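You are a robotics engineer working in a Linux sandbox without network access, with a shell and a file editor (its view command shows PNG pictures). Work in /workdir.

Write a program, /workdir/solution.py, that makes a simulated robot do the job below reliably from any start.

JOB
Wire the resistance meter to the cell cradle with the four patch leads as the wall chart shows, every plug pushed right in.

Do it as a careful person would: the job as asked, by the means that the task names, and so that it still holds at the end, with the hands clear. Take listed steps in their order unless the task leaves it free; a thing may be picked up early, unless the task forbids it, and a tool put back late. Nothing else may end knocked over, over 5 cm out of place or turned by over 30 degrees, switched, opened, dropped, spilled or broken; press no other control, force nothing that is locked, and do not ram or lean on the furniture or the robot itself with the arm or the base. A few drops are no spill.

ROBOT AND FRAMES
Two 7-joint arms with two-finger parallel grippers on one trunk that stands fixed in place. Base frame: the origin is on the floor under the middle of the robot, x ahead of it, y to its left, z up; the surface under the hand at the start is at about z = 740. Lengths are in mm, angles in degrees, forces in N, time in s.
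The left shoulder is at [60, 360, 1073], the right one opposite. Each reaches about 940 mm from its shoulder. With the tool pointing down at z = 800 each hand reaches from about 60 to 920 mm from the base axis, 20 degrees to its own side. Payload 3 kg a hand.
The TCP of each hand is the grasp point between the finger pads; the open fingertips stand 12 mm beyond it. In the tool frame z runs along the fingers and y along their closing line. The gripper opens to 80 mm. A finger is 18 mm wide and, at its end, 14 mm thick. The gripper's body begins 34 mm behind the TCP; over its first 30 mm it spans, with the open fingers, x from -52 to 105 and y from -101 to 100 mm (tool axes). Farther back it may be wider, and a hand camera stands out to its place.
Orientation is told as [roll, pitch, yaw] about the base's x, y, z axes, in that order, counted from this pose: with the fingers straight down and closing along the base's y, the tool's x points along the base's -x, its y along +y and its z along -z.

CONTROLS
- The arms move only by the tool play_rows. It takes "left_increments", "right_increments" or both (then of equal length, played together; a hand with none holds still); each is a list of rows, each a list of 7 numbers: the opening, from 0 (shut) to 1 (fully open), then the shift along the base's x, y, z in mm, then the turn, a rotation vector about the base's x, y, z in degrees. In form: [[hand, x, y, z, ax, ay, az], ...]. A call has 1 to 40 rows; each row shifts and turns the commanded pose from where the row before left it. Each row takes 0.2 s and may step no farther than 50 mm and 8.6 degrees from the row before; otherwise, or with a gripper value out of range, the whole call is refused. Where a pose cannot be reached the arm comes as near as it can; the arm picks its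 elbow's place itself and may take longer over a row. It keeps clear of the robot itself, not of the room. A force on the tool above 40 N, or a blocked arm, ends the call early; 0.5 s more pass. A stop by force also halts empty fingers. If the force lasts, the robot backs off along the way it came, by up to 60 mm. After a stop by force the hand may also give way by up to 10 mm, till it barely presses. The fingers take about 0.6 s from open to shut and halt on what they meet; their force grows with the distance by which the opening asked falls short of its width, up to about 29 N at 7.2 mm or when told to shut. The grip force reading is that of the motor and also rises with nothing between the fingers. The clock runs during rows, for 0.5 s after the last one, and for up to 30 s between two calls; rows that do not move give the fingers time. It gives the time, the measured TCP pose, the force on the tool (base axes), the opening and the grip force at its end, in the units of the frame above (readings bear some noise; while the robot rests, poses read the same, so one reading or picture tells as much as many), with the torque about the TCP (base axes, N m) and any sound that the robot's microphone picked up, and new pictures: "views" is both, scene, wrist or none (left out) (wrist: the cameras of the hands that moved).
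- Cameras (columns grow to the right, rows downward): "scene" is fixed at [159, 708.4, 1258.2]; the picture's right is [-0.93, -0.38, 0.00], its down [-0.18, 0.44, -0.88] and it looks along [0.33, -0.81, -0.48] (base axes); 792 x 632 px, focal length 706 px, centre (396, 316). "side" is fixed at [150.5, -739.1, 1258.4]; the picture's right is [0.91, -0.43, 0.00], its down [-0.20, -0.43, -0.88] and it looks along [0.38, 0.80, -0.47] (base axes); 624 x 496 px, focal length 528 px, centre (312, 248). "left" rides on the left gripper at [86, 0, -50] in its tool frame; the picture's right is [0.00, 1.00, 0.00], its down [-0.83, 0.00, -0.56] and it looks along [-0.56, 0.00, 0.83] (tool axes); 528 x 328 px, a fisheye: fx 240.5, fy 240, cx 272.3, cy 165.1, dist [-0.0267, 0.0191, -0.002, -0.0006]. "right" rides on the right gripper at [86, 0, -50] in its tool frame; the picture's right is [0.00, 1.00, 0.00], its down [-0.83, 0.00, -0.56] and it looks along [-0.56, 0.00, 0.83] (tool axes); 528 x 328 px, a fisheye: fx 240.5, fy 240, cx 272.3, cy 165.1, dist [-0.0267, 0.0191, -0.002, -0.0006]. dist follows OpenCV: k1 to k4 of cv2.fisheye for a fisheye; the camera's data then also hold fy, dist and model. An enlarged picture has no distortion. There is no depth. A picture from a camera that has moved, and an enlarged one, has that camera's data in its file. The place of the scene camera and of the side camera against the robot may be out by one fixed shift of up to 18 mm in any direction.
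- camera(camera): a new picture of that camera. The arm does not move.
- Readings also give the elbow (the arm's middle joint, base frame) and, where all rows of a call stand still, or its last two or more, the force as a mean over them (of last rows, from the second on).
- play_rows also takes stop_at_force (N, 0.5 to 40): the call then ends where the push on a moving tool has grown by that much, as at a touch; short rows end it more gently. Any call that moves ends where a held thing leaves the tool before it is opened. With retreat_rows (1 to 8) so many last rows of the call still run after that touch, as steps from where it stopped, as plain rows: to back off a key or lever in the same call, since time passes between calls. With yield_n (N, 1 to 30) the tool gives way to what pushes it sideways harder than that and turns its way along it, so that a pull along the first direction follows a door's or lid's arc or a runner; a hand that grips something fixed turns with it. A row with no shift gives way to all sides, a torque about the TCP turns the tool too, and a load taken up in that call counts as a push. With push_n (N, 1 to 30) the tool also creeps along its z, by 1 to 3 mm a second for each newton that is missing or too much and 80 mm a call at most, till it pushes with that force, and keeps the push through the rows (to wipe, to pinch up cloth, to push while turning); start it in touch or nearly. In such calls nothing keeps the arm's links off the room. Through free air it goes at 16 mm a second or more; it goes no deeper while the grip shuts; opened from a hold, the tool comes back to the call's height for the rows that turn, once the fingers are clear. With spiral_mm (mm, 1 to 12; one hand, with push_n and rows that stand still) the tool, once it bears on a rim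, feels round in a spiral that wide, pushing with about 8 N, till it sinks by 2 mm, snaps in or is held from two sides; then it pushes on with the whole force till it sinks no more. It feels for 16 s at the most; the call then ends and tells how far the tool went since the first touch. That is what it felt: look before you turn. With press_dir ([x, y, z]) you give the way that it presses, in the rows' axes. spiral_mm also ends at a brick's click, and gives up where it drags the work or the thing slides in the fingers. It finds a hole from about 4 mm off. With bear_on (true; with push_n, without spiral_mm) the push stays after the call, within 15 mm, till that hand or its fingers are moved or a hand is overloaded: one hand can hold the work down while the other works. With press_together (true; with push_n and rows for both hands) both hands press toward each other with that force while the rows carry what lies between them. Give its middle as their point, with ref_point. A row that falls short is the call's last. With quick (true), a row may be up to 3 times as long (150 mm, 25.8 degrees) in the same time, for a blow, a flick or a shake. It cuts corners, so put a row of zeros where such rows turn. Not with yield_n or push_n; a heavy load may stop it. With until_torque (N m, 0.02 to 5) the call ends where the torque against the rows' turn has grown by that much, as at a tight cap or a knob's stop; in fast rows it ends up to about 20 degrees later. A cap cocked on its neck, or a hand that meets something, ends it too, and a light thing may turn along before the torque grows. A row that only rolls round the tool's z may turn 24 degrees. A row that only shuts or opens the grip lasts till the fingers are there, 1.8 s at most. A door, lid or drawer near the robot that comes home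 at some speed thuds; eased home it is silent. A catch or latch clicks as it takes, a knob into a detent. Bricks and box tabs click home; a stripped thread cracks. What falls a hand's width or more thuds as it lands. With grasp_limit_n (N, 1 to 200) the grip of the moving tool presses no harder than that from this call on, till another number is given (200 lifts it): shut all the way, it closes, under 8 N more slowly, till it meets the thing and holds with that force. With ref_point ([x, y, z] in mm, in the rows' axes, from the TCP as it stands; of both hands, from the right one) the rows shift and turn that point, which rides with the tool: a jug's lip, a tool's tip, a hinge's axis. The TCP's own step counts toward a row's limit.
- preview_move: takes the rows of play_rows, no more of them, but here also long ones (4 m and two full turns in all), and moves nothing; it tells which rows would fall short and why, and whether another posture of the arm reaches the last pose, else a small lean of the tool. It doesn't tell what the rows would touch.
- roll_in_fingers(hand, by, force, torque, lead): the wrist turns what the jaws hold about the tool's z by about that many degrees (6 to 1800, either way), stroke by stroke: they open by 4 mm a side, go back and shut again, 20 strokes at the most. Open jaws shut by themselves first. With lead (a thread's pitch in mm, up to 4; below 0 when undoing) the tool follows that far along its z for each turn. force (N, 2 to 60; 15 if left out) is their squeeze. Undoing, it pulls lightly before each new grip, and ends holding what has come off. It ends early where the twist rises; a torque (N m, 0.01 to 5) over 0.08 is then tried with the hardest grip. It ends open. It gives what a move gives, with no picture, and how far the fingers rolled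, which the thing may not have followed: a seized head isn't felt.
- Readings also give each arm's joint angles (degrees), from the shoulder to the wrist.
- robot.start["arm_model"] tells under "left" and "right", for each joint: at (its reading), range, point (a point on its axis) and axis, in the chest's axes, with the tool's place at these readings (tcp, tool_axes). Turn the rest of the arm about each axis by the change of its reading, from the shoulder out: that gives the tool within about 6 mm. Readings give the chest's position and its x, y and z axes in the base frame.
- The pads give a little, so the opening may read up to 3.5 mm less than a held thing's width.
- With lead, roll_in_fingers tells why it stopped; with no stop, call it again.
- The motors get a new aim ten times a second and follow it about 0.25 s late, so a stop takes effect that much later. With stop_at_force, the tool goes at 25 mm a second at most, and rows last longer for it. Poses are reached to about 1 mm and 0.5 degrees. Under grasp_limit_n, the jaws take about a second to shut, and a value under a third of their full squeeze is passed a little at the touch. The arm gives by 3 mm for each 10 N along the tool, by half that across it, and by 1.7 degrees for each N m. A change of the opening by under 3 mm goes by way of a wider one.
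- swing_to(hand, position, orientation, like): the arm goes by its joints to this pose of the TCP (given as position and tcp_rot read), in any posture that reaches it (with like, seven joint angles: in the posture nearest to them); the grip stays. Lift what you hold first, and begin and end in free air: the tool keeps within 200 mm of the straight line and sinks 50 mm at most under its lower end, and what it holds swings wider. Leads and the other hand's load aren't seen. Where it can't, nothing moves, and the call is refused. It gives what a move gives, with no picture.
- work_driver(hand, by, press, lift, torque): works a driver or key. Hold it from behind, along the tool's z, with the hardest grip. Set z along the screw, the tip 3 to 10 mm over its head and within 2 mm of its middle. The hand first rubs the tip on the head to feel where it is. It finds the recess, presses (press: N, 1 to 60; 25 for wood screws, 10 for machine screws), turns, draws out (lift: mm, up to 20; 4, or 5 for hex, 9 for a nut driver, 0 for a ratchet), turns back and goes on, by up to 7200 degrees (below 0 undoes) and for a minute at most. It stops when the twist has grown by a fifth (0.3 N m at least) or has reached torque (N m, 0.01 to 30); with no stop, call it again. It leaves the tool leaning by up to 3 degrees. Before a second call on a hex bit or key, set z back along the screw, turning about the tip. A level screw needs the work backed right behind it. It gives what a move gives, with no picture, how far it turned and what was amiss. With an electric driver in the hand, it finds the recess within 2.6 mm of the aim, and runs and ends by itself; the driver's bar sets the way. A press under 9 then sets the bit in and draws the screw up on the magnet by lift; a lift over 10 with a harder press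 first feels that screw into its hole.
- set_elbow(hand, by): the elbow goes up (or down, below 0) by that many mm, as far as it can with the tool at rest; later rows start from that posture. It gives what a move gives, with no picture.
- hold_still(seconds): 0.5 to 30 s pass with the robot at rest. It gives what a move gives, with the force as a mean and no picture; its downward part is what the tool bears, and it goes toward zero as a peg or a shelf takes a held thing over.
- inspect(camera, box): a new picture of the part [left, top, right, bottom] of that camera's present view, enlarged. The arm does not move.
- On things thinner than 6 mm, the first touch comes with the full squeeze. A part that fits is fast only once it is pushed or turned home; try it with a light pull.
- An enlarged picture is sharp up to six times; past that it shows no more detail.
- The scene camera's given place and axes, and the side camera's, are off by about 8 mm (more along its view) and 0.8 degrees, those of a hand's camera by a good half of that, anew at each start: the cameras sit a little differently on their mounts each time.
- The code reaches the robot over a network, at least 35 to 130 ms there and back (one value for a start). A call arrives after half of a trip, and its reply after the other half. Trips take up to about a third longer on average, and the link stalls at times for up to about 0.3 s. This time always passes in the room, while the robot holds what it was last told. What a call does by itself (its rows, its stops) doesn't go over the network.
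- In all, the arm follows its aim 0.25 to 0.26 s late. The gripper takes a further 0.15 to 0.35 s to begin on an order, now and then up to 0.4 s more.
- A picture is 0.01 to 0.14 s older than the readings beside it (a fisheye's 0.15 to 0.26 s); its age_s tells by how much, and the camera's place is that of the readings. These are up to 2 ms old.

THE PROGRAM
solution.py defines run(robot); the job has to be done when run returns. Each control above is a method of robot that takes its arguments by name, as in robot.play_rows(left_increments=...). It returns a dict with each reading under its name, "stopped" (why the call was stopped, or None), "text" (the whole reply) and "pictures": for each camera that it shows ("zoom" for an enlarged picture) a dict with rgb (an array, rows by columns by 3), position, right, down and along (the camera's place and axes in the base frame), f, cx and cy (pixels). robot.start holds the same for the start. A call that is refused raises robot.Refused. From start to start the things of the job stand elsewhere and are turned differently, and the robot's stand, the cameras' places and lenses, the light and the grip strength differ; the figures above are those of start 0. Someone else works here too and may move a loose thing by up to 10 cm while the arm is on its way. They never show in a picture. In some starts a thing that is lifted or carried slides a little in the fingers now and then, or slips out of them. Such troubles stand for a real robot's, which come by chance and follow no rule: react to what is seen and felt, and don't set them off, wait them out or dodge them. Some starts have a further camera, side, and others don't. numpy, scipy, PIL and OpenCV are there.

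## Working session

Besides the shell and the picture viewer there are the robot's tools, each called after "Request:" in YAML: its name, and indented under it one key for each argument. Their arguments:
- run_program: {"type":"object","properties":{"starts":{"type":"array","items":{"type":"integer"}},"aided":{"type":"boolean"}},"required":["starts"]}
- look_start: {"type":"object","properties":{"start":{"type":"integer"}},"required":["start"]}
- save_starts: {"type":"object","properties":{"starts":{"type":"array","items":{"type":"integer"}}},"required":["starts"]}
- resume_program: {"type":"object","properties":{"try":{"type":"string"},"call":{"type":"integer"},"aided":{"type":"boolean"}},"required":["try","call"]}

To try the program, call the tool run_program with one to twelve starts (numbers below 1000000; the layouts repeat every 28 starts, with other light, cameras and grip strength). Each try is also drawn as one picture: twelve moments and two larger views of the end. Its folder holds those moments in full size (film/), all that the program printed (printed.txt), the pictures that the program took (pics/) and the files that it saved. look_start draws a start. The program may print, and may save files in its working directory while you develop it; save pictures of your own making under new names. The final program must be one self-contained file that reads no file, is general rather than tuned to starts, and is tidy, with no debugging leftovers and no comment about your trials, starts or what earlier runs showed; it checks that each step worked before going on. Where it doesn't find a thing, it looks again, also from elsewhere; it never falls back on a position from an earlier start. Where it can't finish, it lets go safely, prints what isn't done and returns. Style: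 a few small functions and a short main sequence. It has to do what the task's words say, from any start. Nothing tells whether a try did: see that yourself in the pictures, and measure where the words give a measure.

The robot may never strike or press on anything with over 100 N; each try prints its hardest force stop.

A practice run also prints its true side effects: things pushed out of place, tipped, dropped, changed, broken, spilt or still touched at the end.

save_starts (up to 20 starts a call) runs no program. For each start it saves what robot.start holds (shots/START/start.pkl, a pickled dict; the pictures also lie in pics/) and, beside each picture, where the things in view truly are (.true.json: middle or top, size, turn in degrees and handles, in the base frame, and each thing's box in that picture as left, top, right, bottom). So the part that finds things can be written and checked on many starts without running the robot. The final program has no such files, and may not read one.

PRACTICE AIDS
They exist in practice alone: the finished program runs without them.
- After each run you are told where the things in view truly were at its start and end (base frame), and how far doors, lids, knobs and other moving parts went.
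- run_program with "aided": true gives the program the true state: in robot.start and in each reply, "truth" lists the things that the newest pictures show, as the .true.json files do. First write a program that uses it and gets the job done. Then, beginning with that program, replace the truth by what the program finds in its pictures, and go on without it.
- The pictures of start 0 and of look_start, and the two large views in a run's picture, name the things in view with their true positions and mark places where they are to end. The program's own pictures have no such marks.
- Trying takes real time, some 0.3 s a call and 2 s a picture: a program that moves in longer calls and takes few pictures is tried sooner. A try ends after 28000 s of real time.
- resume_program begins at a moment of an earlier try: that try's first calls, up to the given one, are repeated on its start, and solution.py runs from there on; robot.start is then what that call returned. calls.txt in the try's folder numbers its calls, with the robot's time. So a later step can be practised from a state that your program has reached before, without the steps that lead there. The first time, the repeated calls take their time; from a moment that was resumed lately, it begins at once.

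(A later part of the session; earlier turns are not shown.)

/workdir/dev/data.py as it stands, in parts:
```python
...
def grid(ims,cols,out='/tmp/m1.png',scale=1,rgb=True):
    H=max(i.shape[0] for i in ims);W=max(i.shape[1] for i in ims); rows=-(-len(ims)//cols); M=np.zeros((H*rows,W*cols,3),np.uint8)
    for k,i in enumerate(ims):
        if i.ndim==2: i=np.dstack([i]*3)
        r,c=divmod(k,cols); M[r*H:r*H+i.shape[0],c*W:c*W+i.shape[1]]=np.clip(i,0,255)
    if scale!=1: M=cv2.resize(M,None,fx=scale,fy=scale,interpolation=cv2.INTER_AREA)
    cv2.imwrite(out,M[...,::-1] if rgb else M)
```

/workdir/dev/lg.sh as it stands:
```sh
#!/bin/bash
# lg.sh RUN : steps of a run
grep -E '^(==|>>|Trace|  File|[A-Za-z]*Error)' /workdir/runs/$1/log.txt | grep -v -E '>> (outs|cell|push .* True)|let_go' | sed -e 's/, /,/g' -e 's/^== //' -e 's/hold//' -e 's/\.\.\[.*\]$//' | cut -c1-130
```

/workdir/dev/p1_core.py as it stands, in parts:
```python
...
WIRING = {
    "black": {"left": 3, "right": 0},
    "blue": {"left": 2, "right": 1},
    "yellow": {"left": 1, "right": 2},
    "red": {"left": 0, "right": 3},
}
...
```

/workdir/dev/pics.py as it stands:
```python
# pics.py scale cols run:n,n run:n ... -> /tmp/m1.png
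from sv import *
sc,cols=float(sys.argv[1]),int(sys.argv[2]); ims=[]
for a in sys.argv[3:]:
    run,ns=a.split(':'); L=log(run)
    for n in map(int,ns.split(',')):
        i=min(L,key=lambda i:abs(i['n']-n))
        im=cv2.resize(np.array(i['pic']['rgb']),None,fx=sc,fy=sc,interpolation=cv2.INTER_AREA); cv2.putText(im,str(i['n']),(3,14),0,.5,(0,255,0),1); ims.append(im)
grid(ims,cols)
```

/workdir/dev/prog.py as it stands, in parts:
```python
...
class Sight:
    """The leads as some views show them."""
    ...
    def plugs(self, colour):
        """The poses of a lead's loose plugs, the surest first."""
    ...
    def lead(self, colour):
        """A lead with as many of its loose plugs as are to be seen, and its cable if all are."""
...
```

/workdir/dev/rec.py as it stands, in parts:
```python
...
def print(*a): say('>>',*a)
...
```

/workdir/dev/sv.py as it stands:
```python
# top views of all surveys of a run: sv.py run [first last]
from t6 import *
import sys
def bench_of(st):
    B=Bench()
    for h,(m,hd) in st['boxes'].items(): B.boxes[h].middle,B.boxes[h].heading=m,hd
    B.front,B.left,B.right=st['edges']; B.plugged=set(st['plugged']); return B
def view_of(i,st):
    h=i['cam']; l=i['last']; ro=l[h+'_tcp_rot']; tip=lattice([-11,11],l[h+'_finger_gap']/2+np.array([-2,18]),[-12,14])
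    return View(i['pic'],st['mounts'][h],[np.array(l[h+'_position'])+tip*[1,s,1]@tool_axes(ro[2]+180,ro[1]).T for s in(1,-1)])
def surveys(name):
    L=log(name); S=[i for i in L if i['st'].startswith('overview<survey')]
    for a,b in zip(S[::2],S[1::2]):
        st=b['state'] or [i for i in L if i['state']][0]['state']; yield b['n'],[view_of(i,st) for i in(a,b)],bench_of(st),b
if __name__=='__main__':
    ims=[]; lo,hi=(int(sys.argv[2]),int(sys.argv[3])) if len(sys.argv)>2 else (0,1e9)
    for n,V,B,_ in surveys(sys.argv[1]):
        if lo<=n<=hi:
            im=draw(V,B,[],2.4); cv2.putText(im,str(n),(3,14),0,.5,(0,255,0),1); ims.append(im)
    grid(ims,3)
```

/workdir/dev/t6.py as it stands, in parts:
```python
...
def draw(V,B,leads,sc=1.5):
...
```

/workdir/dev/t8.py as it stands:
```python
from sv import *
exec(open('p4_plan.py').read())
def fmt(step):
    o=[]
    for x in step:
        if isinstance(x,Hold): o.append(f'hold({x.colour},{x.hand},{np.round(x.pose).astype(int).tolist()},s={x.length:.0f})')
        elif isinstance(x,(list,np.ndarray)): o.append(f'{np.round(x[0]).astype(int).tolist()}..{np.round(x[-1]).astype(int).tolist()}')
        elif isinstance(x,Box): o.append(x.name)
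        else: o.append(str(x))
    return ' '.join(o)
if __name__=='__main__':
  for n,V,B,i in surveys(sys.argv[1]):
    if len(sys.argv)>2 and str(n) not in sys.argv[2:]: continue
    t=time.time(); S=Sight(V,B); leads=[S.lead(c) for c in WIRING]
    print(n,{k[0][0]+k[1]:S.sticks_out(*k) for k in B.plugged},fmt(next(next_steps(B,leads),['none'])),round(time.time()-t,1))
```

```bash
cd /workdir/dev; cat t6.py | head -60; python3 sv.py 023_start14 0 70; python3 - <<'E'
from t8 import *
for n,V,B,i in list(surveys('023_start14'))[:4]:
    S=Sight(V,B); leads=[S.lead(c) for c in WIRING]
    print(n,B.front,B.left,B.right,[(b.middle.round(),round(b.heading,1)) for b in B.boxes.values()])
    for l in leads: print(l.colour,{k:v.round().tolist() for k,v in l.plugs.items()},len(l.cable))
    print([ (t.get('name'),t.get('middle') or t.get('top')) for t in i['truth']])
E
```

```text
from cal import *
import time
def draw(V,B,leads,sc=1.5):
    X,Y=np.mgrid[B.boxes['left'].middle[0]+120:B.front-40:-sc,520:-500:-sc]; P=np.dstack([X,Y,X*0+743]); im=np.where((Y>0)[...,None],V[0].sample(P,whitened(V[0])),V[1].sample(P,whitened(V[1])))*190
    im=np.clip(im,0,255).astype(np.uint8); px=lambda p:np.round(np.c_[(520-p[:,1])/sc,(X[0,0]-p[:,0])/sc]).astype(np.int32)
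    for l in leads:
        if l is None: continue
        col=dict(black=(255,255,255),blue=(0,255,255),yellow=(0,120,0),red=(255,0,255))[l.colour]
        cv2.polylines(im,[px(l.cable)],False,col,1)
        for p in l.plugs.values(): cv2.arrowedLine(im,*map(tuple,px(np.array([on_plug(p,40),on_plug(p,-16)])).tolist()),col,1)
    for b in B.boxes.values(): cv2.polylines(im,[px(b.outline())],True,(0,255,0),1)
    return im
if __name__=='__main__':
  ims=[]
  for k in (29,34,35,36,40,45):
    L,B,M=calibrated(f'010_start{k}'); V=[View(i['pic'],M[i['cam']]) for i in L[:2]]; t=time.time(); B.learn_edges(*V); S=Sight(V,B)
    leads=[S.lead(c) for c in WIRING]; print(k,round(time.time()-t,1),[round(np.linalg.norm(np.diff(l.cable,axis=0),axis=1).sum()) for l in leads]); ims.append(draw(V,B,leads))
  grid(ims,2)
44 420.0 481.0 -414.48861855694156 [(array([484.,  71., 785.]), np.float64(0.1)), (array([ 486., -174.,  785.]), np.float64(0.9))]
black {} 0
blue {'left': [431.0, 209.0, 86.0]} 0
yellow {} 0
red {} 0
[('red patch lead', None), ('red banana plug', None), ('red banana plug', None), ('yellow patch lead', None), ('yellow banana plug', None), ('yellow banana plug', None), ('blue patch lead', None), ('blue banana plug', None), ('blue banana plug', None), ('black patch lead', None), ('black banana plug', None), ('black banana plug', None), ('cell cradle', None), ('resistance meter', None), ('red blade fuse', None), ('orange blade fuse', None)]
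48 420.0 481.0 -414.48861855694156 [(array([484.,  71., 785.]), np.float64(0.1)), (array([ 486., -174.,  785.]), np.float64(0.9))]
black {} 0
blue {'left': [431.0, 209.0, 86.0]} 0
yellow {} 0
red {} 0
[('red patch lead', None), ('red banana plug', None), ('red banana plug', None), ('yellow patch lead', None), ('yellow banana plug', None), ('yellow banana plug', None), ('blue patch lead', None), ('blue banana plug', None), ('blue banana plug', None), ('black patch lead', None), ('black banana plug', None), ('black banana plug', None), ('cell cradle', None), ('blue relay', None), ('red blade fuse', None), ('orange blade fuse', None)]
52 420.0 481.0 -414.48861855694156 [(array([484.,  71., 785.]), np.float64(0.1)), (array([ 486., -174.,  785.]), np.float64(0.9))]
black {} 0
blue {'left': [431.0, 210.0, 86.0]} 0
yellow {} 0
red {} 0
[('red patch lead', None), ('red banana plug', None), ('red banana plug', None), ('yellow patch lead', None), ('yellow banana plug', None), ('yellow banana plug', None), ('blue patch lead', None), ('blue banana plug', None), ('blue banana plug', None), ('black patch lead', None), ('black banana plug', None), ('black banana plug', None), ('resistance meter', None), ('cell cradle', None), ('blue relay', None), ('red blade fuse', None)]
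56 420.0 481.0 -414.48861855694156 [(array([484.,  71., 785.]), np.float64(0.1)), (array([ 486., -174.,  785.]), np.float64(0.9))]
black {} 0
blue {'left': [431.0, 209.0, 86.0]} 0
yellow {} 0
red {} 0
[('red patch lead', None), ('red banana plug', None), ('red banana plug', None), ('yellow patch lead', None), ('yellow banana plug', None), ('yellow banana plug', None), ('blue patch lead', None), ('blue banana plug', None), ('blue banana plug', None), ('black patch lead', None), ('black banana plug', None), ('black banana plug', None), ('cell cradle', None), ('resistance meter', None), ('red blade fuse', None), ('orange blade fuse', None)]
```

```bash
cd /workdir/dev; python3 pics.py 0.8 2 023_start14:1,3,4,44; python3 - <<'E'
from sv import *
L=log('023_start14'); print([(i['n'],i['st']) for i in L[:6]])
E
```

```text
[(3, 'overview<spot_cradle<calibrate'), (4, 'overview<spot_cradle<calibrate'), (6, 'spot_meter<calibrate'), (9, 'sight_sockets<calibrate'), (11, 'sight_sockets<calibrate'), (13, 'sight_sockets<calibrate')]
```

View /tmp/m1.png

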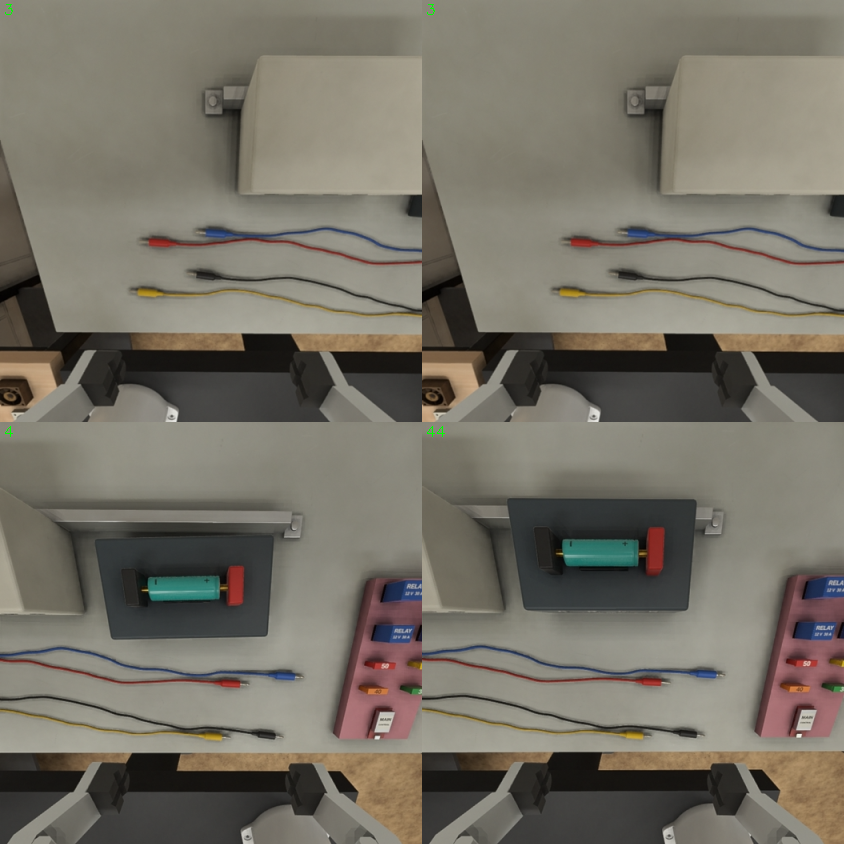

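```bash
cd /workdir/dev; python3 sv.py 023_start17 0 450
```

```text
(no output)
```

View /tmp/m1.png

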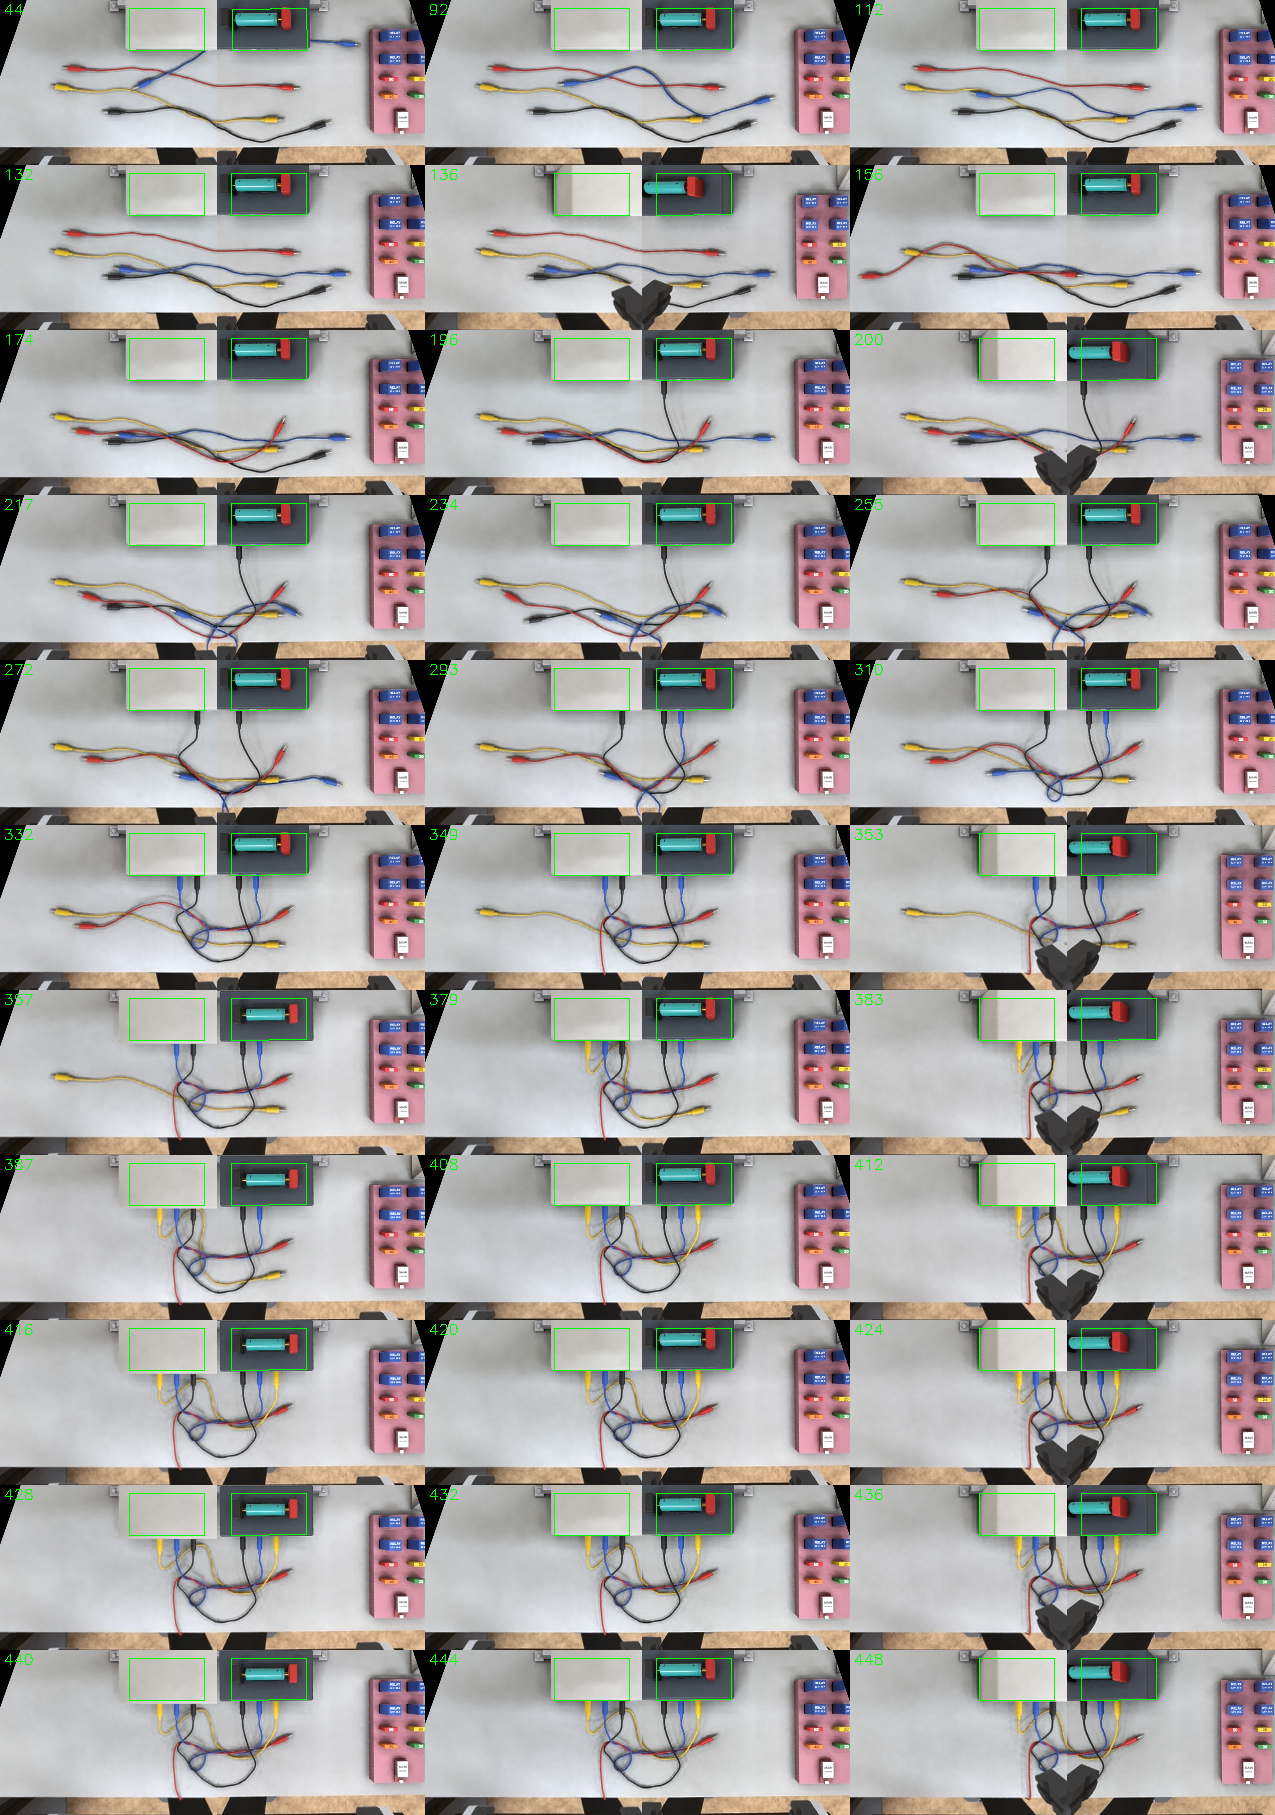

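```bash
cd /workdir/dev; awk '/== #332/,/#350/' ../runs/023_start17/log.txt | cut -c1-220; for k in 3 7; do echo "=== $k"; ./lg.sh 023_start$k | uniq -c | head -70; done
```

```text
== #332 shift_plug hold(red,left,[363, 318, 757, 89, 15],s=527) [344, -165, 1257, 90, 15]..[344, 277, 757, 90, 15]
#333 t800 r [470.0,-470.7,930.8] h-60 l20 F[0,0,0] g79.8 q[-1,-10,-15,157,-43,24,-98] e1399 work_with<take<shift_plug  
#334 t804 l [363.3,317.8,812.4] h89 l15 F[0,0,0] g59.9 q[3,1,4,167,-48,20,-38] e1392 travel<take<shift_plug  
#335 pic left take<shift_plug
#336 t806 l [364.1,316.0,772.3] h88 l15 F[0,0,0] g20.0 q[4,12,0,162,-65,16,-24] e1364 take<shift_plug  
#337 t810 l [363.9,315.6,757.6] h88 l15 F[0,0,0] g20.0 q[5,16,-2,160,-71,15,-18] e1355 take<shift_plug  
#338 t811 l [363.8,315.7,757.6] h88 l15 F[0,0,0] g11.3 q[5,16,-2,160,-70,15,-18] e1355 grip<take<shift_plug  
#339 t813 l [363.4,316.0,800.3] h88 l15 F[0,0,0] g11.3 q[3,4,3,165,-54,19,-34] e1383 carry<lay_down<shift_plug  
#340 t828 l [352.8,64.5,1039.4] h89 l15 F[0,1,-1] g9.6 q[28,-15,21,138,-5,68,-41] e1399 travel<carry<lay_down ['heard: thud'] STOP  the held thing left the tool; the commanded pose is now the
>> the left hand did not get to [ 344. -165. 1257.]
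== #340 let_go
#341 t843 l [364.9,315.2,801.8] h88 l15 F[0,0,0] g9.6 q[3,4,3,165,-52,19,-35] e1385 let_go  
#342 t844 l [364.7,315.3,772.2] h88 l15 F[1,-1,1] g9.6 q[4,12,0,162,-65,17,-24] e1365 put_down<let_go  
#343 t846 l [364.6,316.6,758.6] h88 l15 F[0,0,0] g9.6 q[5,15,-2,160,-70,16,-19] e1356 put_down<let_go  
#344 t847 l [364.6,316.6,758.6] h88 l15 F[0,0,0] g19.6 q[5,15,-2,160,-70,16,-19] e1356 grip<put_down<let_go  
#345 t848 l [363.9,316.7,808.1] h88 l15 F[0,0,0] g19.6 q[3,2,4,166,-50,20,-37] e1387 put_down<let_go  
#346 t853 l [406.0,201.1,1000.4] h0 l14 F[0,0,0] g80.3 q[37,-30,-12,163,-20,36,-139] e1387 look_down<overview<survey  
#347 t855 r [405.4,-200.1,1001.3] h0 l14 F[0,0,0] g79.8 q[37,-30,-12,163,-21,36,-138] e1386 look_down<overview<survey  
#348 pic left overview<survey
#349 pic right overview<survey
>> cell 2.0
>> outs {('right', 'blue'): np.float64(1.5), ('right', 'black'): np.float64(0.5), ('left', 'black'): np.float64(-1.0), ('left', 'blue'): np.float64(2.0)}
#350 t859 l [420.3,291.0,1030.1] h20 l16 F[0,0,0] g80.3 q[25,-37,-12,163,-24,42,-129] e1374 look_down<overview<survey  
=== 3
      1 #28 shift_plug (yellow,left,[427,270,755,92,15],s=527) [347,-165,1255,90,15]
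      1 #48 shift_plug (blue,left,[441,219,753,96,0],s=-10) [295,175,793,100,0]
      1 #67 shift_plug (blue,left,[294,157,755,118,15],s=527) [347,-45,1255,90,15]
      1 >> the fingers closed to 20.2 mm on the blue lead
      1 #79 shift_plug (blue,left,[295,157,753,118,0],s=527) [347,-45,1253,90,0]
      1 #100 shift_plug (yellow,right,[357,-211,757,-81,15],s=13) [307,-257,797,-90,15]
      1 #117 shift_plug (red,right,[387,-238,754,-56,30],s=126) [347,45,916,-90,30]
      1 >> the fingers closed to 0.7 mm on the red lead
      1 #129 shift_plug (red,right,[380,-228,754,-59,15],s=138) [347,45,927,-90,15]
      1 >> the fingers closed to 1.5 mm on the red lead
      1 #141 plug_in (blue,left,[350,392,756,90,34],s=0)
      1 #162 shift_plug (blue,right,[372,-127,757,-77,15],s=13) [299,-317,797,-100,15]
      1 #180 plug_in (blue,right,[301,-313,756,-110,34],s=0)
      1 #203 plug_in (black,right,[347,-319,756,-94,34],s=0)
      1 #225 shift_plug (red,right,[356,-108,754,-93,30],s=264) [347,-270,1054,-90,30]
      1 >> the fingers closed to 1.1 mm on the red lead
      1 #237 shift_plug (red,right,[356,-100,754,-90,30],s=272) [347,-270,1062,-90,30]
      1 >> the fingers closed to 0.0 mm on the red lead
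      1 #249 shift_plug (red,right,[356,-118,754,-85,30],s=253) [347,-255,1042,-90,30]
      1 >> the fingers closed to 0.9 mm on the red lead
      1 #261 shift_plug (red,right,[354,-110,754,-85,30],s=261) [347,-255,1051,-90,30]
      1 >> the fingers closed to 1.4 mm on the red lead
      1 #273 shift_plug (red,right,[355,-88,754,-101,30],s=283) [347,-270,1073,-90,30]
      1 >> the fingers closed to 0.1 mm on the red lead
      1 #285 shift_plug (red,right,[359,-114,754,-77,15],s=258) [347,-255,1046,-90,15]
      1 >> the fingers closed to 1.9 mm on the red lead
      1 #297 shift_plug (red,right,[357,-104,754,-83,15],s=268) [347,-270,1057,-90,15]
      1 >> the fingers closed to 1.7 mm on the red lead
      1 #308 shift_plug (red,right,[361,-122,754,-79,30],s=250) [347,-255,1039,-90,30]
      1 >> the fingers closed to 0.0 mm on the red lead
      1 #320 shift_plug (black,left,[341,186,757,96,15],s=13) [319,167,797,100,15]
      1 >> the black plug is not where it was
      1 #327 shift_plug (black,left,[345,163,757,94,15],s=13) [319,167,797,100,15]
      1 #345 plug_in (black,left,[322,159,756,103,34],s=0)
      1 #366 plug_in (yellow,left,[355,239,756,72,34],s=0)
      1 #388 plug_in (yellow,right,[311,-253,756,-88,34],s=0)
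      1 #410 shift_plug (red,right,[347,-225,755,-94,-15],s=5) [297,-280,795,-90,-15]
      1 >> the right hand did not get to [ 297. -280.  795.]
      1 #435 shift_plug (red,right,[362,-194,752,-126,0],s=98) [344,129,884,-80,0]
      1 >> the fingers were stopped above the red lead
      1 #446 shift_plug (red,right,[297,-163,754,-27,15],s=125) [298,-257,913,-78,15]
      1 #463 shift_plug (red,right,[268,-88,755,-40,15],s=527) [327,-270,1255,-90,15]
      1 >> the red plug is not where it was
      1 #472 shift_plug (red,right,[268,-88,753,-42,0],s=527) [327,-270,1253,-90,0]
      1 >> the red plug is not where it was
      1 #481 shift_plug (red,right,[268,-90,756,-41,30],s=527) [347,-270,1256,-90,30]
      1 >> the red plug is not where it was
      1 #492 press_again left blue 4.5
      1 >> push meter False 4.3
      2 >> push meter False 4.2
      1 #507 shift_plug (red,right,[268,-93,755,-46,15],s=527) [327,-270,1255,-90,15]
      1 >> the red plug is not where it was
      1 #516 shift_plug (red,right,[266,-91,753,-48,0],s=527) [327,-270,1253,-90,0]
      1 >> the red plug is not where it was
      1 #525 shift_plug (red,right,[267,-96,756,-47,30],s=527) [347,-270,1256,-90,30]
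      1 >> the red plug is not where it was
      1 #532 shift_plug (red,right,[266,-96,755,-50,-15],s=527) [327,-270,1255,-90,-15]
      1 >> the fingers closed to 9.1 mm on the red lead
      1 #543 shift_plug (red,right,[262,-85,755,-47,15],s=535) [347,-270,1255,-90,15]
      1 >> the red plug is not where it was
      1 #552 shift_plug (red,right,[261,-89,756,-48,30],s=535) [347,-270,1256,-90,30]
      1 >> the red plug is not where it was
      1 #559 shift_plug (red,right,[267,-88,755,-48,-15],s=527) [327,-270,1255,-90,-15]
      1 >> the fingers closed to 10.0 mm on the red lead
      1 #572 shift_plug (red,right,[262,-82,753,-46,0],s=535) [327,-270,1253,-90,0]
      1 >> the red plug is not where it was
      1 #581 shift_plug (red,right,[359,-243,755,-84,-15],s=-10) [297,-280,795,-90,-15]
      1 >> the fingers were stopped above the red lead
      1 #592 shift_plug (red,right,[338,-176,754,-53,15],s=57) [347,-303,845,-90,15]
      1 >> the fingers were stopped above the red lead
=== 7
      1 #28 shift_plug (black,right,[457,-350,755,-91,15],s=535) [344,105,1255,-90,15]
      1 #48 shift_plug (blue,left,[473,321,755,57,15],s=527) [344,-30,1255,90,15]
      1 #68 shift_plug (red,left,[498,282,755,78,15],s=527) [330,-46,1255,80,15]
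      1 #88 shift_plug (red,right,[339,-126,756,-96,15],s=-10) [284,-227,796,-10,15]
      1 #106 shift_plug (black,right,[391,-325,754,-115,15],s=55) [344,-305,844,-90,15]
      1 #123 shift_plug (black,left,[337,52,757,77,15],s=13) [284,137,797,90,15]
      1 #140 shift_plug (red,right,[302,-118,757,-89,15],s=13) [286,-272,797,-100,15]
      1 #159 plug_in (blue,left,[343,408,756,90,34],s=0)
      1 #180 plug_in (blue,right,[337,-87,756,-64,34],s=0)
      1 #201 plug_in (black,right,[349,-345,756,-106,34],s=0)
      1 #222 plug_in (black,left,[298,117,756,113,34],s=0)
      1 #244 shift_plug (yellow,right,[353,-222,755,8,15],s=527) [314,105,1255,-90,15]
      1 #263 shift_plug (red,left,[402,219,753,90,0],s=13) [361,407,793,78,0]
      1 #280 shift_plug (red,right,[276,-58,757,-67,15],s=13) [354,-302,797,-90,15]
      1 #299 shift_plug (yellow,right,[448,-350,754,-98,15],s=209) [314,-270,998,-90,15]
      1 #315 shift_plug (red,right,[377,-166,754,-45,30],s=128) [295,-182,917,-78,30]
      1 #339 shift_plug (yellow,right,[344,-311,756,-17,30],s=518) [344,120,1256,-90,30]
      1 #358 shift_plug (red,left,[389,45,754,147,-15],s=140) [295,-2,929,102,-15]
      1 >> the fingers were stopped above the red lead
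      1 #369 shift_plug (yellow,right,[343,-4,755,-25,15],s=13) [306,62,795,-80,15]
      1 #386 shift_plug (red,left,[395,46,754,150,-15],s=78) [306,-126,867,150,-15]
      1 >> the fingers were stopped above the red lead
      1 #398 shift_plug (yellow,right,[351,-126,755,-144,15],s=13) [314,-302,795,-90,15]
      1 #416 plug_in (yellow,right,[323,-256,756,-109,34],s=0)
      1 #438 plug_in (yellow,left,[295,140,756,118,34],s=0)
      1 #459 shift_plug (red,left,[390,64,754,-6,30],s=78) [317,-61,867,-10,30]
      1 >> the fingers were stopped above the red lead
      1 #470 shift_plug (red,left,[391,68,754,-14,30],s=77) [318,-77,866,-10,30]
      1 >> the fingers were stopped above the red lead
      1 #481 shift_plug (red,left,[379,72,754,150,-15],s=91) [292,-75,880,125,-15]
      1 >> the fingers closed to 2.3 mm on the red lead
      1 #492 plug_in (red,left,[334,202,756,102,34],s=0)
      1 #514 unplug left red
      1 #528 plug_in (red,left,[337,206,756,76,34],s=0)
      1 #549 unplug left red
      1 #563 shift_plug (red,left,[385,64,754,-18,30],s=79) [317,-76,868,-10,30]
      1 >> the left hand did not get to [317. -76. 868.]
      1 #580 plug_in (red,left,[337,198,756,70,34],s=0)
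      1 #602 unplug left red
      1 #617 plug_in (red,left,[337,202,756,69,34],s=0)
      1 #639 unplug left red
      1 #653 plug_in (red,left,[336,204,756,70,34],s=0)
      1 #675 unplug left red
      1 #691 plug_in (red,left,[337,202,756,68,34],s=0)
      1 #711 unplug left red
      1 #725 plug_in (red,left,[335,201,756,68,34],s=0)
      1 #746 unplug left red
      1 #761 shift_plug (red,left,[373,59,752,152,0],s=87) [289,-62,873,150,0]
      1 >> the fingers were stopped above the red lead
      1 #771 plug_in (red,left,[339,203,756,72,34],s=0)
      1 #792 unplug left red
      1 >> Not done: [('meter','red'),('cradle','red')]
```

```bash
cd /workdir/dev; cat > sv2.py <<'E'
# first-attempt surveys only
from sv import *
ims=[]; lo,hi=(int(sys.argv[2]),int(sys.argv[3])) if len(sys.argv)>2 else (0,1e9)
for n,V,B,i in surveys(sys.argv[1]):
    if lo<=n<=hi and abs(i['last']['right_position'][2]-1000)<6:
        im=draw(V,B,[],2.2); cv2.putText(im,str(n),(3,14),0,.5,(0,255,0),1); ims.append(im[:, 10:-30])
grid(ims,3)
E
python3 sv2.py 023_start3 0 600
```

```text
(no output)
```

View /tmp/m1.png

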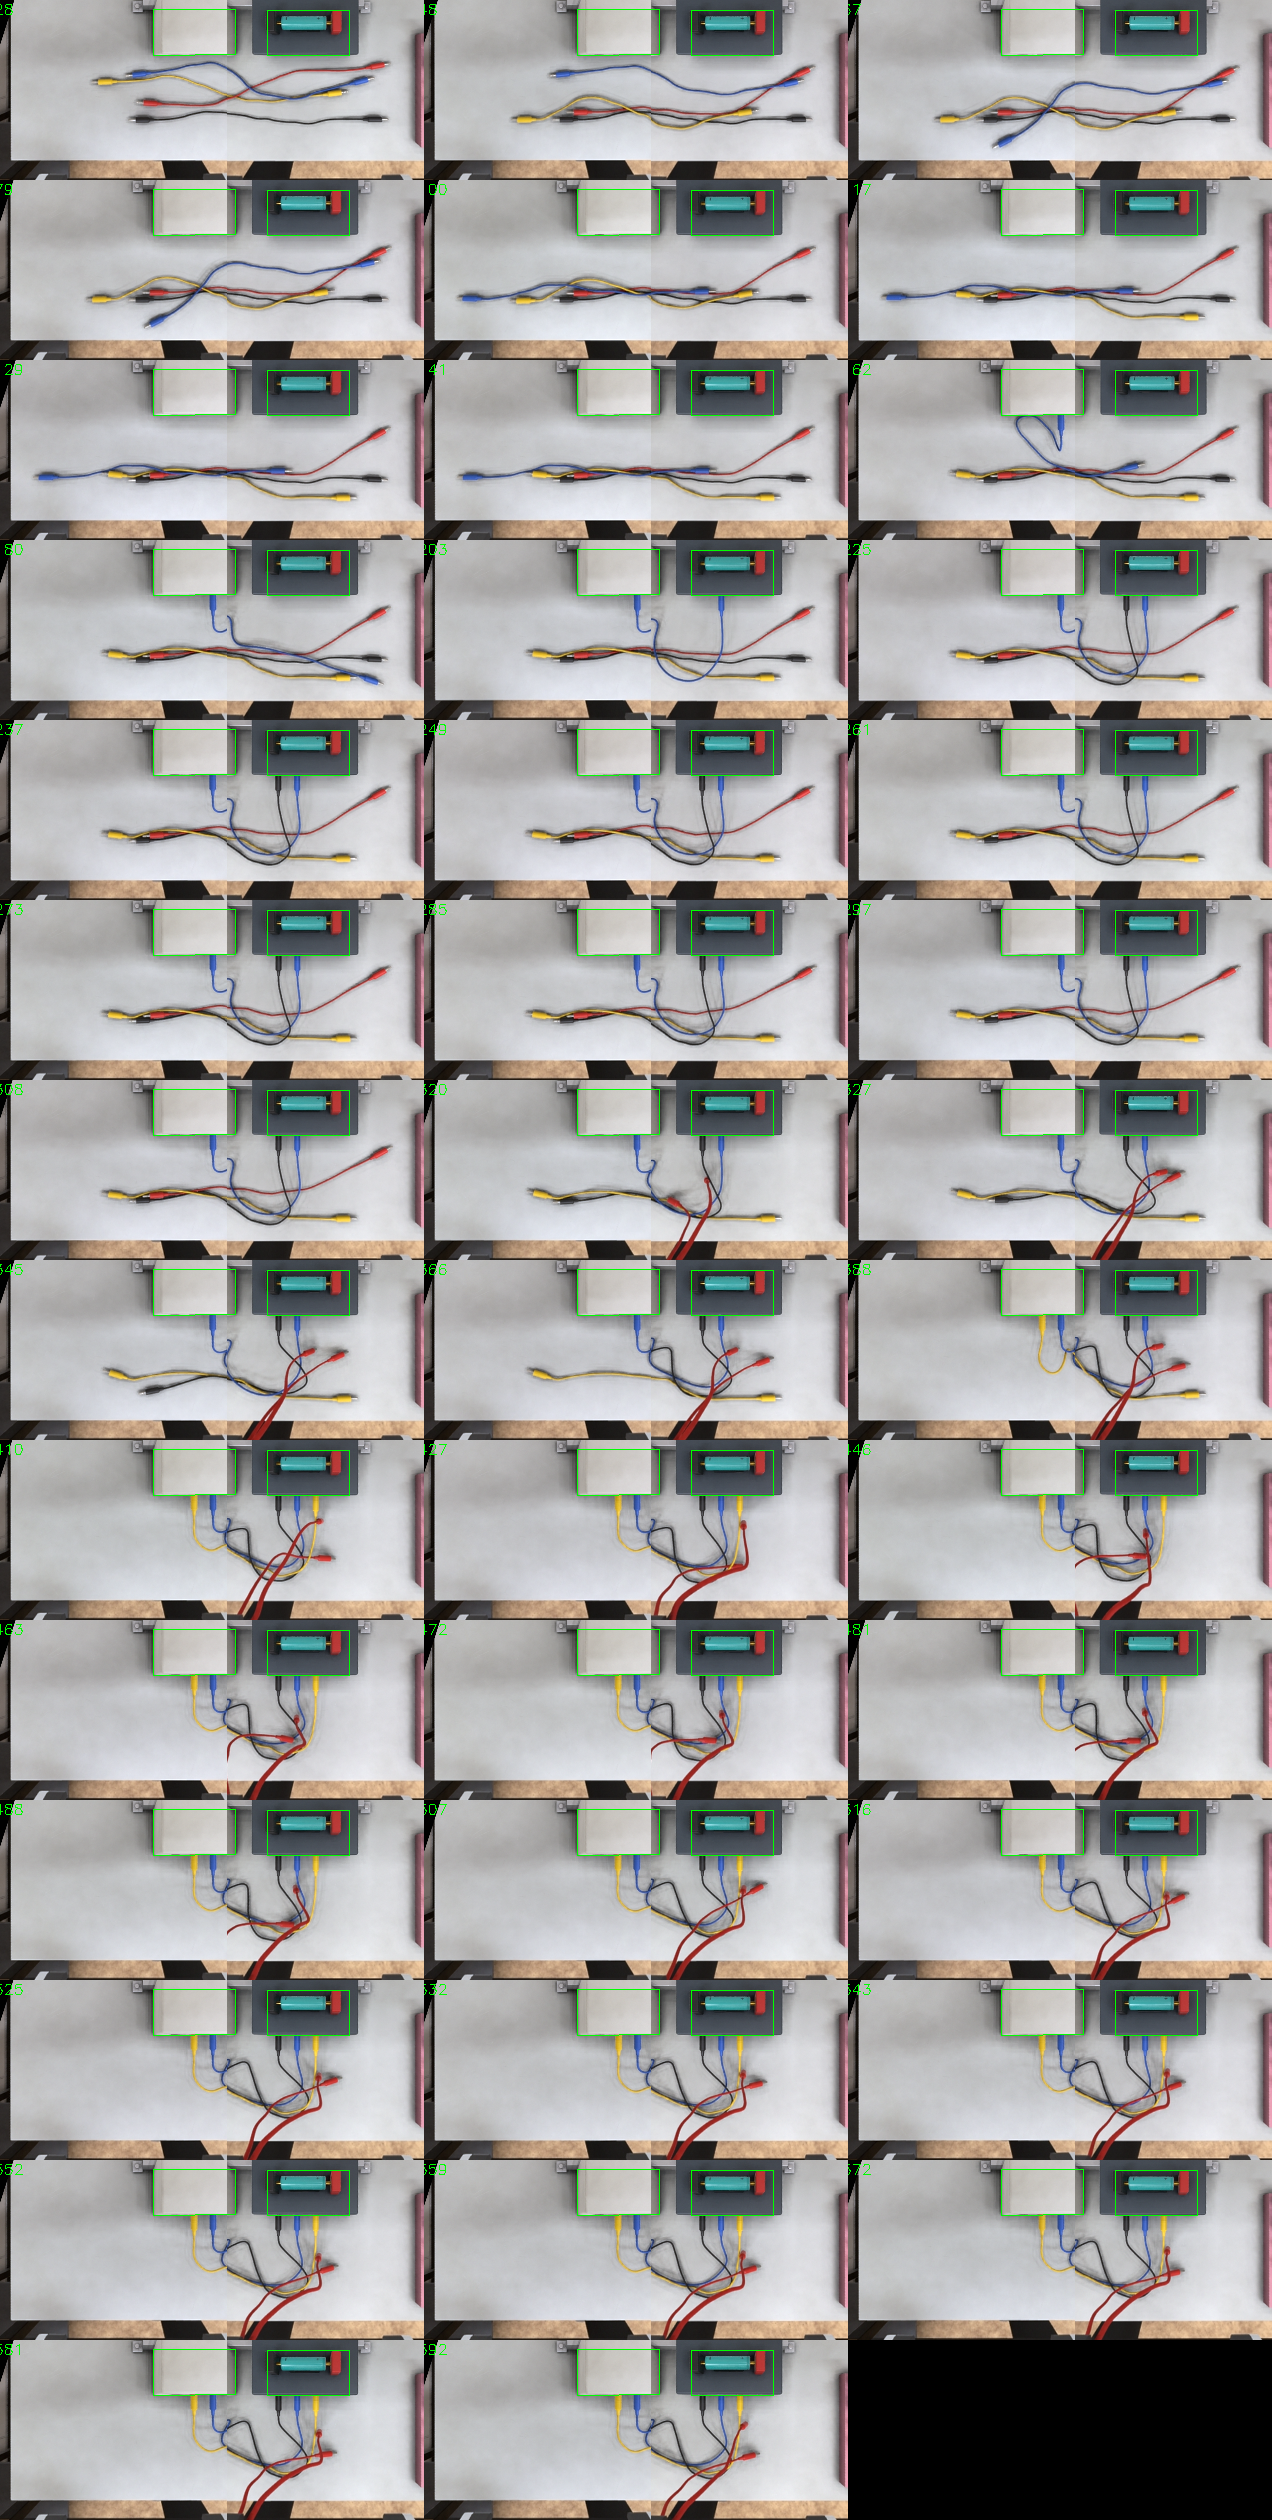

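```bash
cd /workdir/dev; awk '/== #117/,/== #141/' ../runs/023_start3/log.txt | cut -c1-200 | grep -v -E 'pic|outs|cell'; awk '/== #285/,/== #327/' ../runs/023_start3/log.txt | cut -c1-200| grep -v -E 'pic|outs|cell'; python3 pics.py 1 2 023_start3:307,319,320,325
```

```text
== #117 shift_plug hold(red,right,[387, -238, 754, -56, 30],s=126) [347, 45, 916, -90, 30]..[347, 83, 754, -90, 30]
#118 t310 l [469.5,471.6,929.8] h60 l20 F[0,0,-1] g79.8 q[-2,-10,-14,157,-43,24,-98] e1399 work_with<take<shift_plug  
#119 t313 r [387.4,-236.5,809.5] h-56 l30 F[0,0,0] g60.3 q[5,8,21,158,-74,34,-29] e1375 travel<take<shift_plug  
#120 t315 r [387.9,-236.9,769.5] h-56 l30 F[0,0,0] g20.0 q[6,17,18,154,-84,35,-19] e1352 take<shift_plug  
#121 t316 r [386.2,-238.3,769.5] h-56 l30 F[0,0,0] g20.0 q[6,17,18,154,-85,35,-19] e1352 take<shift_plug  
#122 t320 r [385.5,-239.0,755.1] h-56 l30 F[0,0,1] g20.0 q[4,20,20,153,-88,36,-16] e1345 take<shift_plug  
#123 t321 r [385.5,-239.0,755.1] h-56 l30 F[0,0,0] g0.7 q[4,20,20,153,-88,36,-16] e1345 grip<take<shift_plug  
>> the fingers closed to 0.7 mm on the red lead
== #123 let_go
#124 t322 r [385.5,-239.0,755.1] h-56 l30 F[0,0,0] g19.8 q[4,20,20,153,-88,36,-16] e1345 grip<let_go  
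#125 t324 r [385.6,-238.7,804.9] h-56 l30 F[0,0,0] g19.8 q[3,9,22,158,-76,34,-27] e1371 let_go  
#126 t327 r [405.2,-198.5,1000.9] h0 l14 F[0,0,0] g79.6 q[34,-30,-8,163,-18,35,-140] e1388 look_down<overview<survey  
#127 t330 l [404.3,200.2,999.9] h-0 l14 F[0,-1,0] g79.8 q[36,-30,-12,163,-20,36,-139] e1386 look_down<overview<survey  
== #129 shift_plug hold(red,right,[380, -228, 754, -59, 15],s=138) [347, 45, 927, -90, 15]..[347, 95, 754, -90, 15]
#130 t334 l [469.9,472.8,929.8] h60 l20 F[-1,0,1] g79.8 q[-2,-10,-14,157,-43,24,-98] e1399 work_with<take<shift_plug  
#131 t338 r [379.7,-228.1,809.4] h-59 l15 F[0,0,0] g59.9 q[9,6,10,161,-57,19,-46] e1380 travel<take<shift_plug  
#132 t340 r [379.4,-227.1,768.7] h-59 l15 F[0,0,0] g20.0 q[11,16,6,156,-73,17,-32] e1353 take<shift_plug  
#133 t341 r [380.7,-227.9,769.0] h-59 l15 F[0,0,0] g20.0 q[11,16,6,156,-73,17,-32] e1352 take<shift_plug  
#134 t344 r [380.2,-228.6,754.1] h-59 l15 F[1,0,0] g20.0 q[12,19,5,154,-78,17,-27] e1347 take<shift_plug  STOP  F changed by as much as was asked; the commanded pose now l
#135 t346 r [380.2,-228.6,754.1] h-59 l15 F[0,0,-1] g1.5 q[12,19,5,154,-78,17,-27] e1347 grip<take<shift_plug  
>> the fingers closed to 1.5 mm on the red lead
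== #135 let_go
#136 t347 r [380.2,-228.6,754.1] h-59 l15 F[0,0,0] g19.6 q[12,19,5,154,-78,17,-27] e1347 grip<let_go  
#137 t348 r [380.4,-229.6,804.6] h-59 l15 F[0,0,0] g19.6 q[9,7,10,160,-59,19,-45] e1378 let_go  
#138 t352 r [404.7,-200.0,998.3] h-0 l14 F[0,0,0] g79.7 q[32,-30,-7,163,-17,35,-141] e1388 look_down<overview<survey  
#139 t354 l [405.0,201.8,999.9] h-0 l14 F[0,-1,0] g79.8 q[36,-30,-12,163,-21,35,-139] e1386 look_down<overview<survey  
== #141 plug_in hold(blue,left,[350, 392, 756, 90, 34],s=0)
== #285 shift_plug hold(red,right,[359, -114, 754, -77, 15],s=258) [347, -255, 1046, -90, 15]..[347, -84, 754, -90, 15]
#286 t696 l [468.1,471.1,932.4] h60 l20 F[0,-1,0] g80.2 q[-16,-10,0,158,-38,23,-101] e1399 work_with<take<shift_plug  
#287 t700 r [358.9,-113.8,808.3] h-77 l15 F[0,0,0] g59.9 q[52,11,-11,152,-25,27,-38] e1367 travel<take<shift_plug  
#288 t702 r [359.1,-114.0,770.1] h-77 l15 F[0,0,0] g19.9 q[52,18,-11,150,-28,21,-35] e1347 take<shift_plug  
#289 t703 r [359.1,-114.0,767.7] h-77 l15 F[0,0,0] g19.9 q[52,19,-11,150,-28,21,-35] e1343 take<shift_plug  
#290 t706 r [359.2,-113.8,754.3] h-77 l15 F[0,0,0] g19.9 q[55,22,-13,149,-27,19,-35] e1337 take<shift_plug  STOP  F changed by as much as was asked; the commanded pose now l
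#291 t707 r [359.2,-113.8,754.3] h-77 l15 F[0,-1,1] g1.9 q[55,22,-13,149,-27,19,-35] e1337 grip<take<shift_plug  
>> the fingers closed to 1.9 mm on the red lead
== #291 let_go
#292 t709 r [359.3,-113.8,754.3] h-77 l15 F[0,0,0] g19.9 q[55,22,-13,149,-27,19,-35] e1337 grip<let_go  
#293 t710 r [358.8,-114.7,804.4] h-77 l15 F[0,0,1] g19.9 q[54,12,-12,152,-25,26,-38] e1368 let_go  
#294 t714 r [405.0,-199.4,1002.6] h0 l14 F[0,0,0] g79.9 q[53,-33,-29,162,-35,40,-128] e1377 look_down<overview<survey  
#295 t717 l [404.2,200.4,1002.4] h-0 l14 F[0,-1,0] g80.2 q[28,-30,-3,163,-13,35,-144] e1388 look_down<overview<survey  
== #297 shift_plug hold(red,right,[357, -104, 754, -83, 15],s=268) [347, -270, 1057, -90, 15]..[347, -89, 754, -90, 15]
#298 t722 l [468.2,471.7,931.8] h60 l20 F[-1,0,0] g80.2 q[-15,-10,-1,158,-38,23,-101] e1397 work_with<take<shift_plug  
#299 t726 r [355.8,-103.3,810.9] h-82 l15 F[0,0,0] g59.9 q[52,11,-9,150,-22,29,-34] e1367 travel<take<shift_plug  
#300 t728 r [357.0,-104.5,769.4] h-82 l15 F[0,0,0] g20.3 q[52,19,-9,149,-24,23,-32] e1344 take<shift_plug  
#301 t731 r [357.5,-104.3,754.1] h-82 l15 F[0,0,3] g20.3 q[54,22,-12,148,-23,21,-32] e1336 take<shift_plug  
#302 t733 r [357.5,-104.2,754.1] h-82 l15 F[0,0,3] g1.7 q[54,22,-12,148,-23,21,-32] e1334 grip<take<shift_plug  
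>> the fingers closed to 1.7 mm on the red lead
== #302 let_go
#303 t734 r [357.4,-104.0,754.1] h-82 l15 F[0,-1,4] g19.7 q[54,22,-11,148,-23,20,-32] e1334 grip<let_go  
#304 t735 r [357.7,-103.9,803.4] h-82 l15 F[0,0,0] g19.7 q[53,13,-10,150,-22,28,-34] e1361 let_go  
#305 t739 r [404.5,-198.8,1000.2] h0 l14 F[0,0,0] g79.7 q[53,-33,-29,162,-35,40,-128] e1377 look_down<overview<survey  
#306 t742 l [402.8,201.2,1002.9] h0 l14 F[0,0,0] g80.2 q[28,-30,-2,163,-12,35,-145] e1388 look_down<overview<survey  
== #308 shift_plug hold(red,right,[361, -122, 754, -79, 30],s=250) [347, -255, 1039, -90, 30]..[347, -93, 754, -90, 30]
#309 t747 l [471.8,471.2,932.6] h60 l20 F[0,0,0] g80.2 q[-14,-10,-1,157,-38,23,-102] e1398 work_with<take<shift_plug  
#310 t751 r [361.0,-121.5,809.0] h-79 l30 F[0,0,-1] g59.5 q[48,14,-2,145,-35,45,-24] e1356 travel<take<shift_plug  
#311 t754 r [360.9,-119.7,769.2] h-79 l30 F[0,0,0] g19.6 q[48,21,-2,143,-38,40,-20] e1339 take<shift_plug  
#312 t755 r [361.4,-123.0,769.4] h-79 l30 F[0,0,0] g19.6 q[48,21,-3,143,-39,40,-21] e1338 take<shift_plug  
#313 t758 r [362.2,-124.3,755.5] h-79 l30 F[0,0,0] g19.6 q[48,24,-3,143,-40,39,-19] e1327 take<shift_plug  
#314 t759 r [362.2,-124.3,755.5] h-79 l30 F[0,0,0] g0.0 q[48,24,-3,143,-40,39,-19] e1327 grip<take<shift_plug  
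>> the fingers closed to 0.0 mm on the red lead
== #314 let_go
#315 t760 r [362.2,-124.3,755.6] h-79 l30 F[0,0,0] g19.7 q[48,24,-3,143,-40,39,-19] e1327 grip<let_go  
#316 t762 r [361.1,-125.2,805.2] h-79 l30 F[0,0,0] g19.7 q[47,15,-1,145,-36,44,-24] e1355 let_go  
#317 t766 r [405.1,-200.0,1001.2] h0 l14 F[0,0,0] g79.7 q[51,-33,-27,162,-33,39,-130] e1379 look_down<overview<survey  
#318 t768 l [403.3,200.9,1000.5] h-0 l14 F[0,-1,0] g80.2 q[28,-30,-2,163,-12,35,-145] e1388 look_down<overview<survey  
== #320 shift_plug hold(black,left,[341, 186, 757, 96, 15],s=13) [319, 167, 797, 100, 15]..[319, 167, 757, 100, 15]
#321 t773 r [469.2,-471.4,930.3] h-60 l20 F[0,0,-1] g79.6 q[18,-12,-34,156,-49,27,-94] e1397 work_with<take<shift_plug  
#322 t778 l [340.6,189.3,815.4] h97 l15 F[0,0,-1] g60.1 q[2,4,30,161,-30,29,-23] e1381 travel<take<shift_plug  
>> the black plug is not where it was
== #323 let_go
#324 t782 l [404.6,199.2,999.4] h-0 l14 F[0,0,0] g79.9 q[26,-30,1,163,-10,34,-146] e1390 look_down<overview<survey  
#325 t784 r [403.8,-202.6,999.4] h-0 l14 F[0,1,0] g79.6 q[50,-33,-27,162,-33,39,-130] e1378 look_down<overview<survey  
== #327 shift_plug hold(black,left,[345, 163, 757, 94, 15],s=13) [319, 167, 797, 100, 15]..[319, 167, 757, 100, 15]
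```

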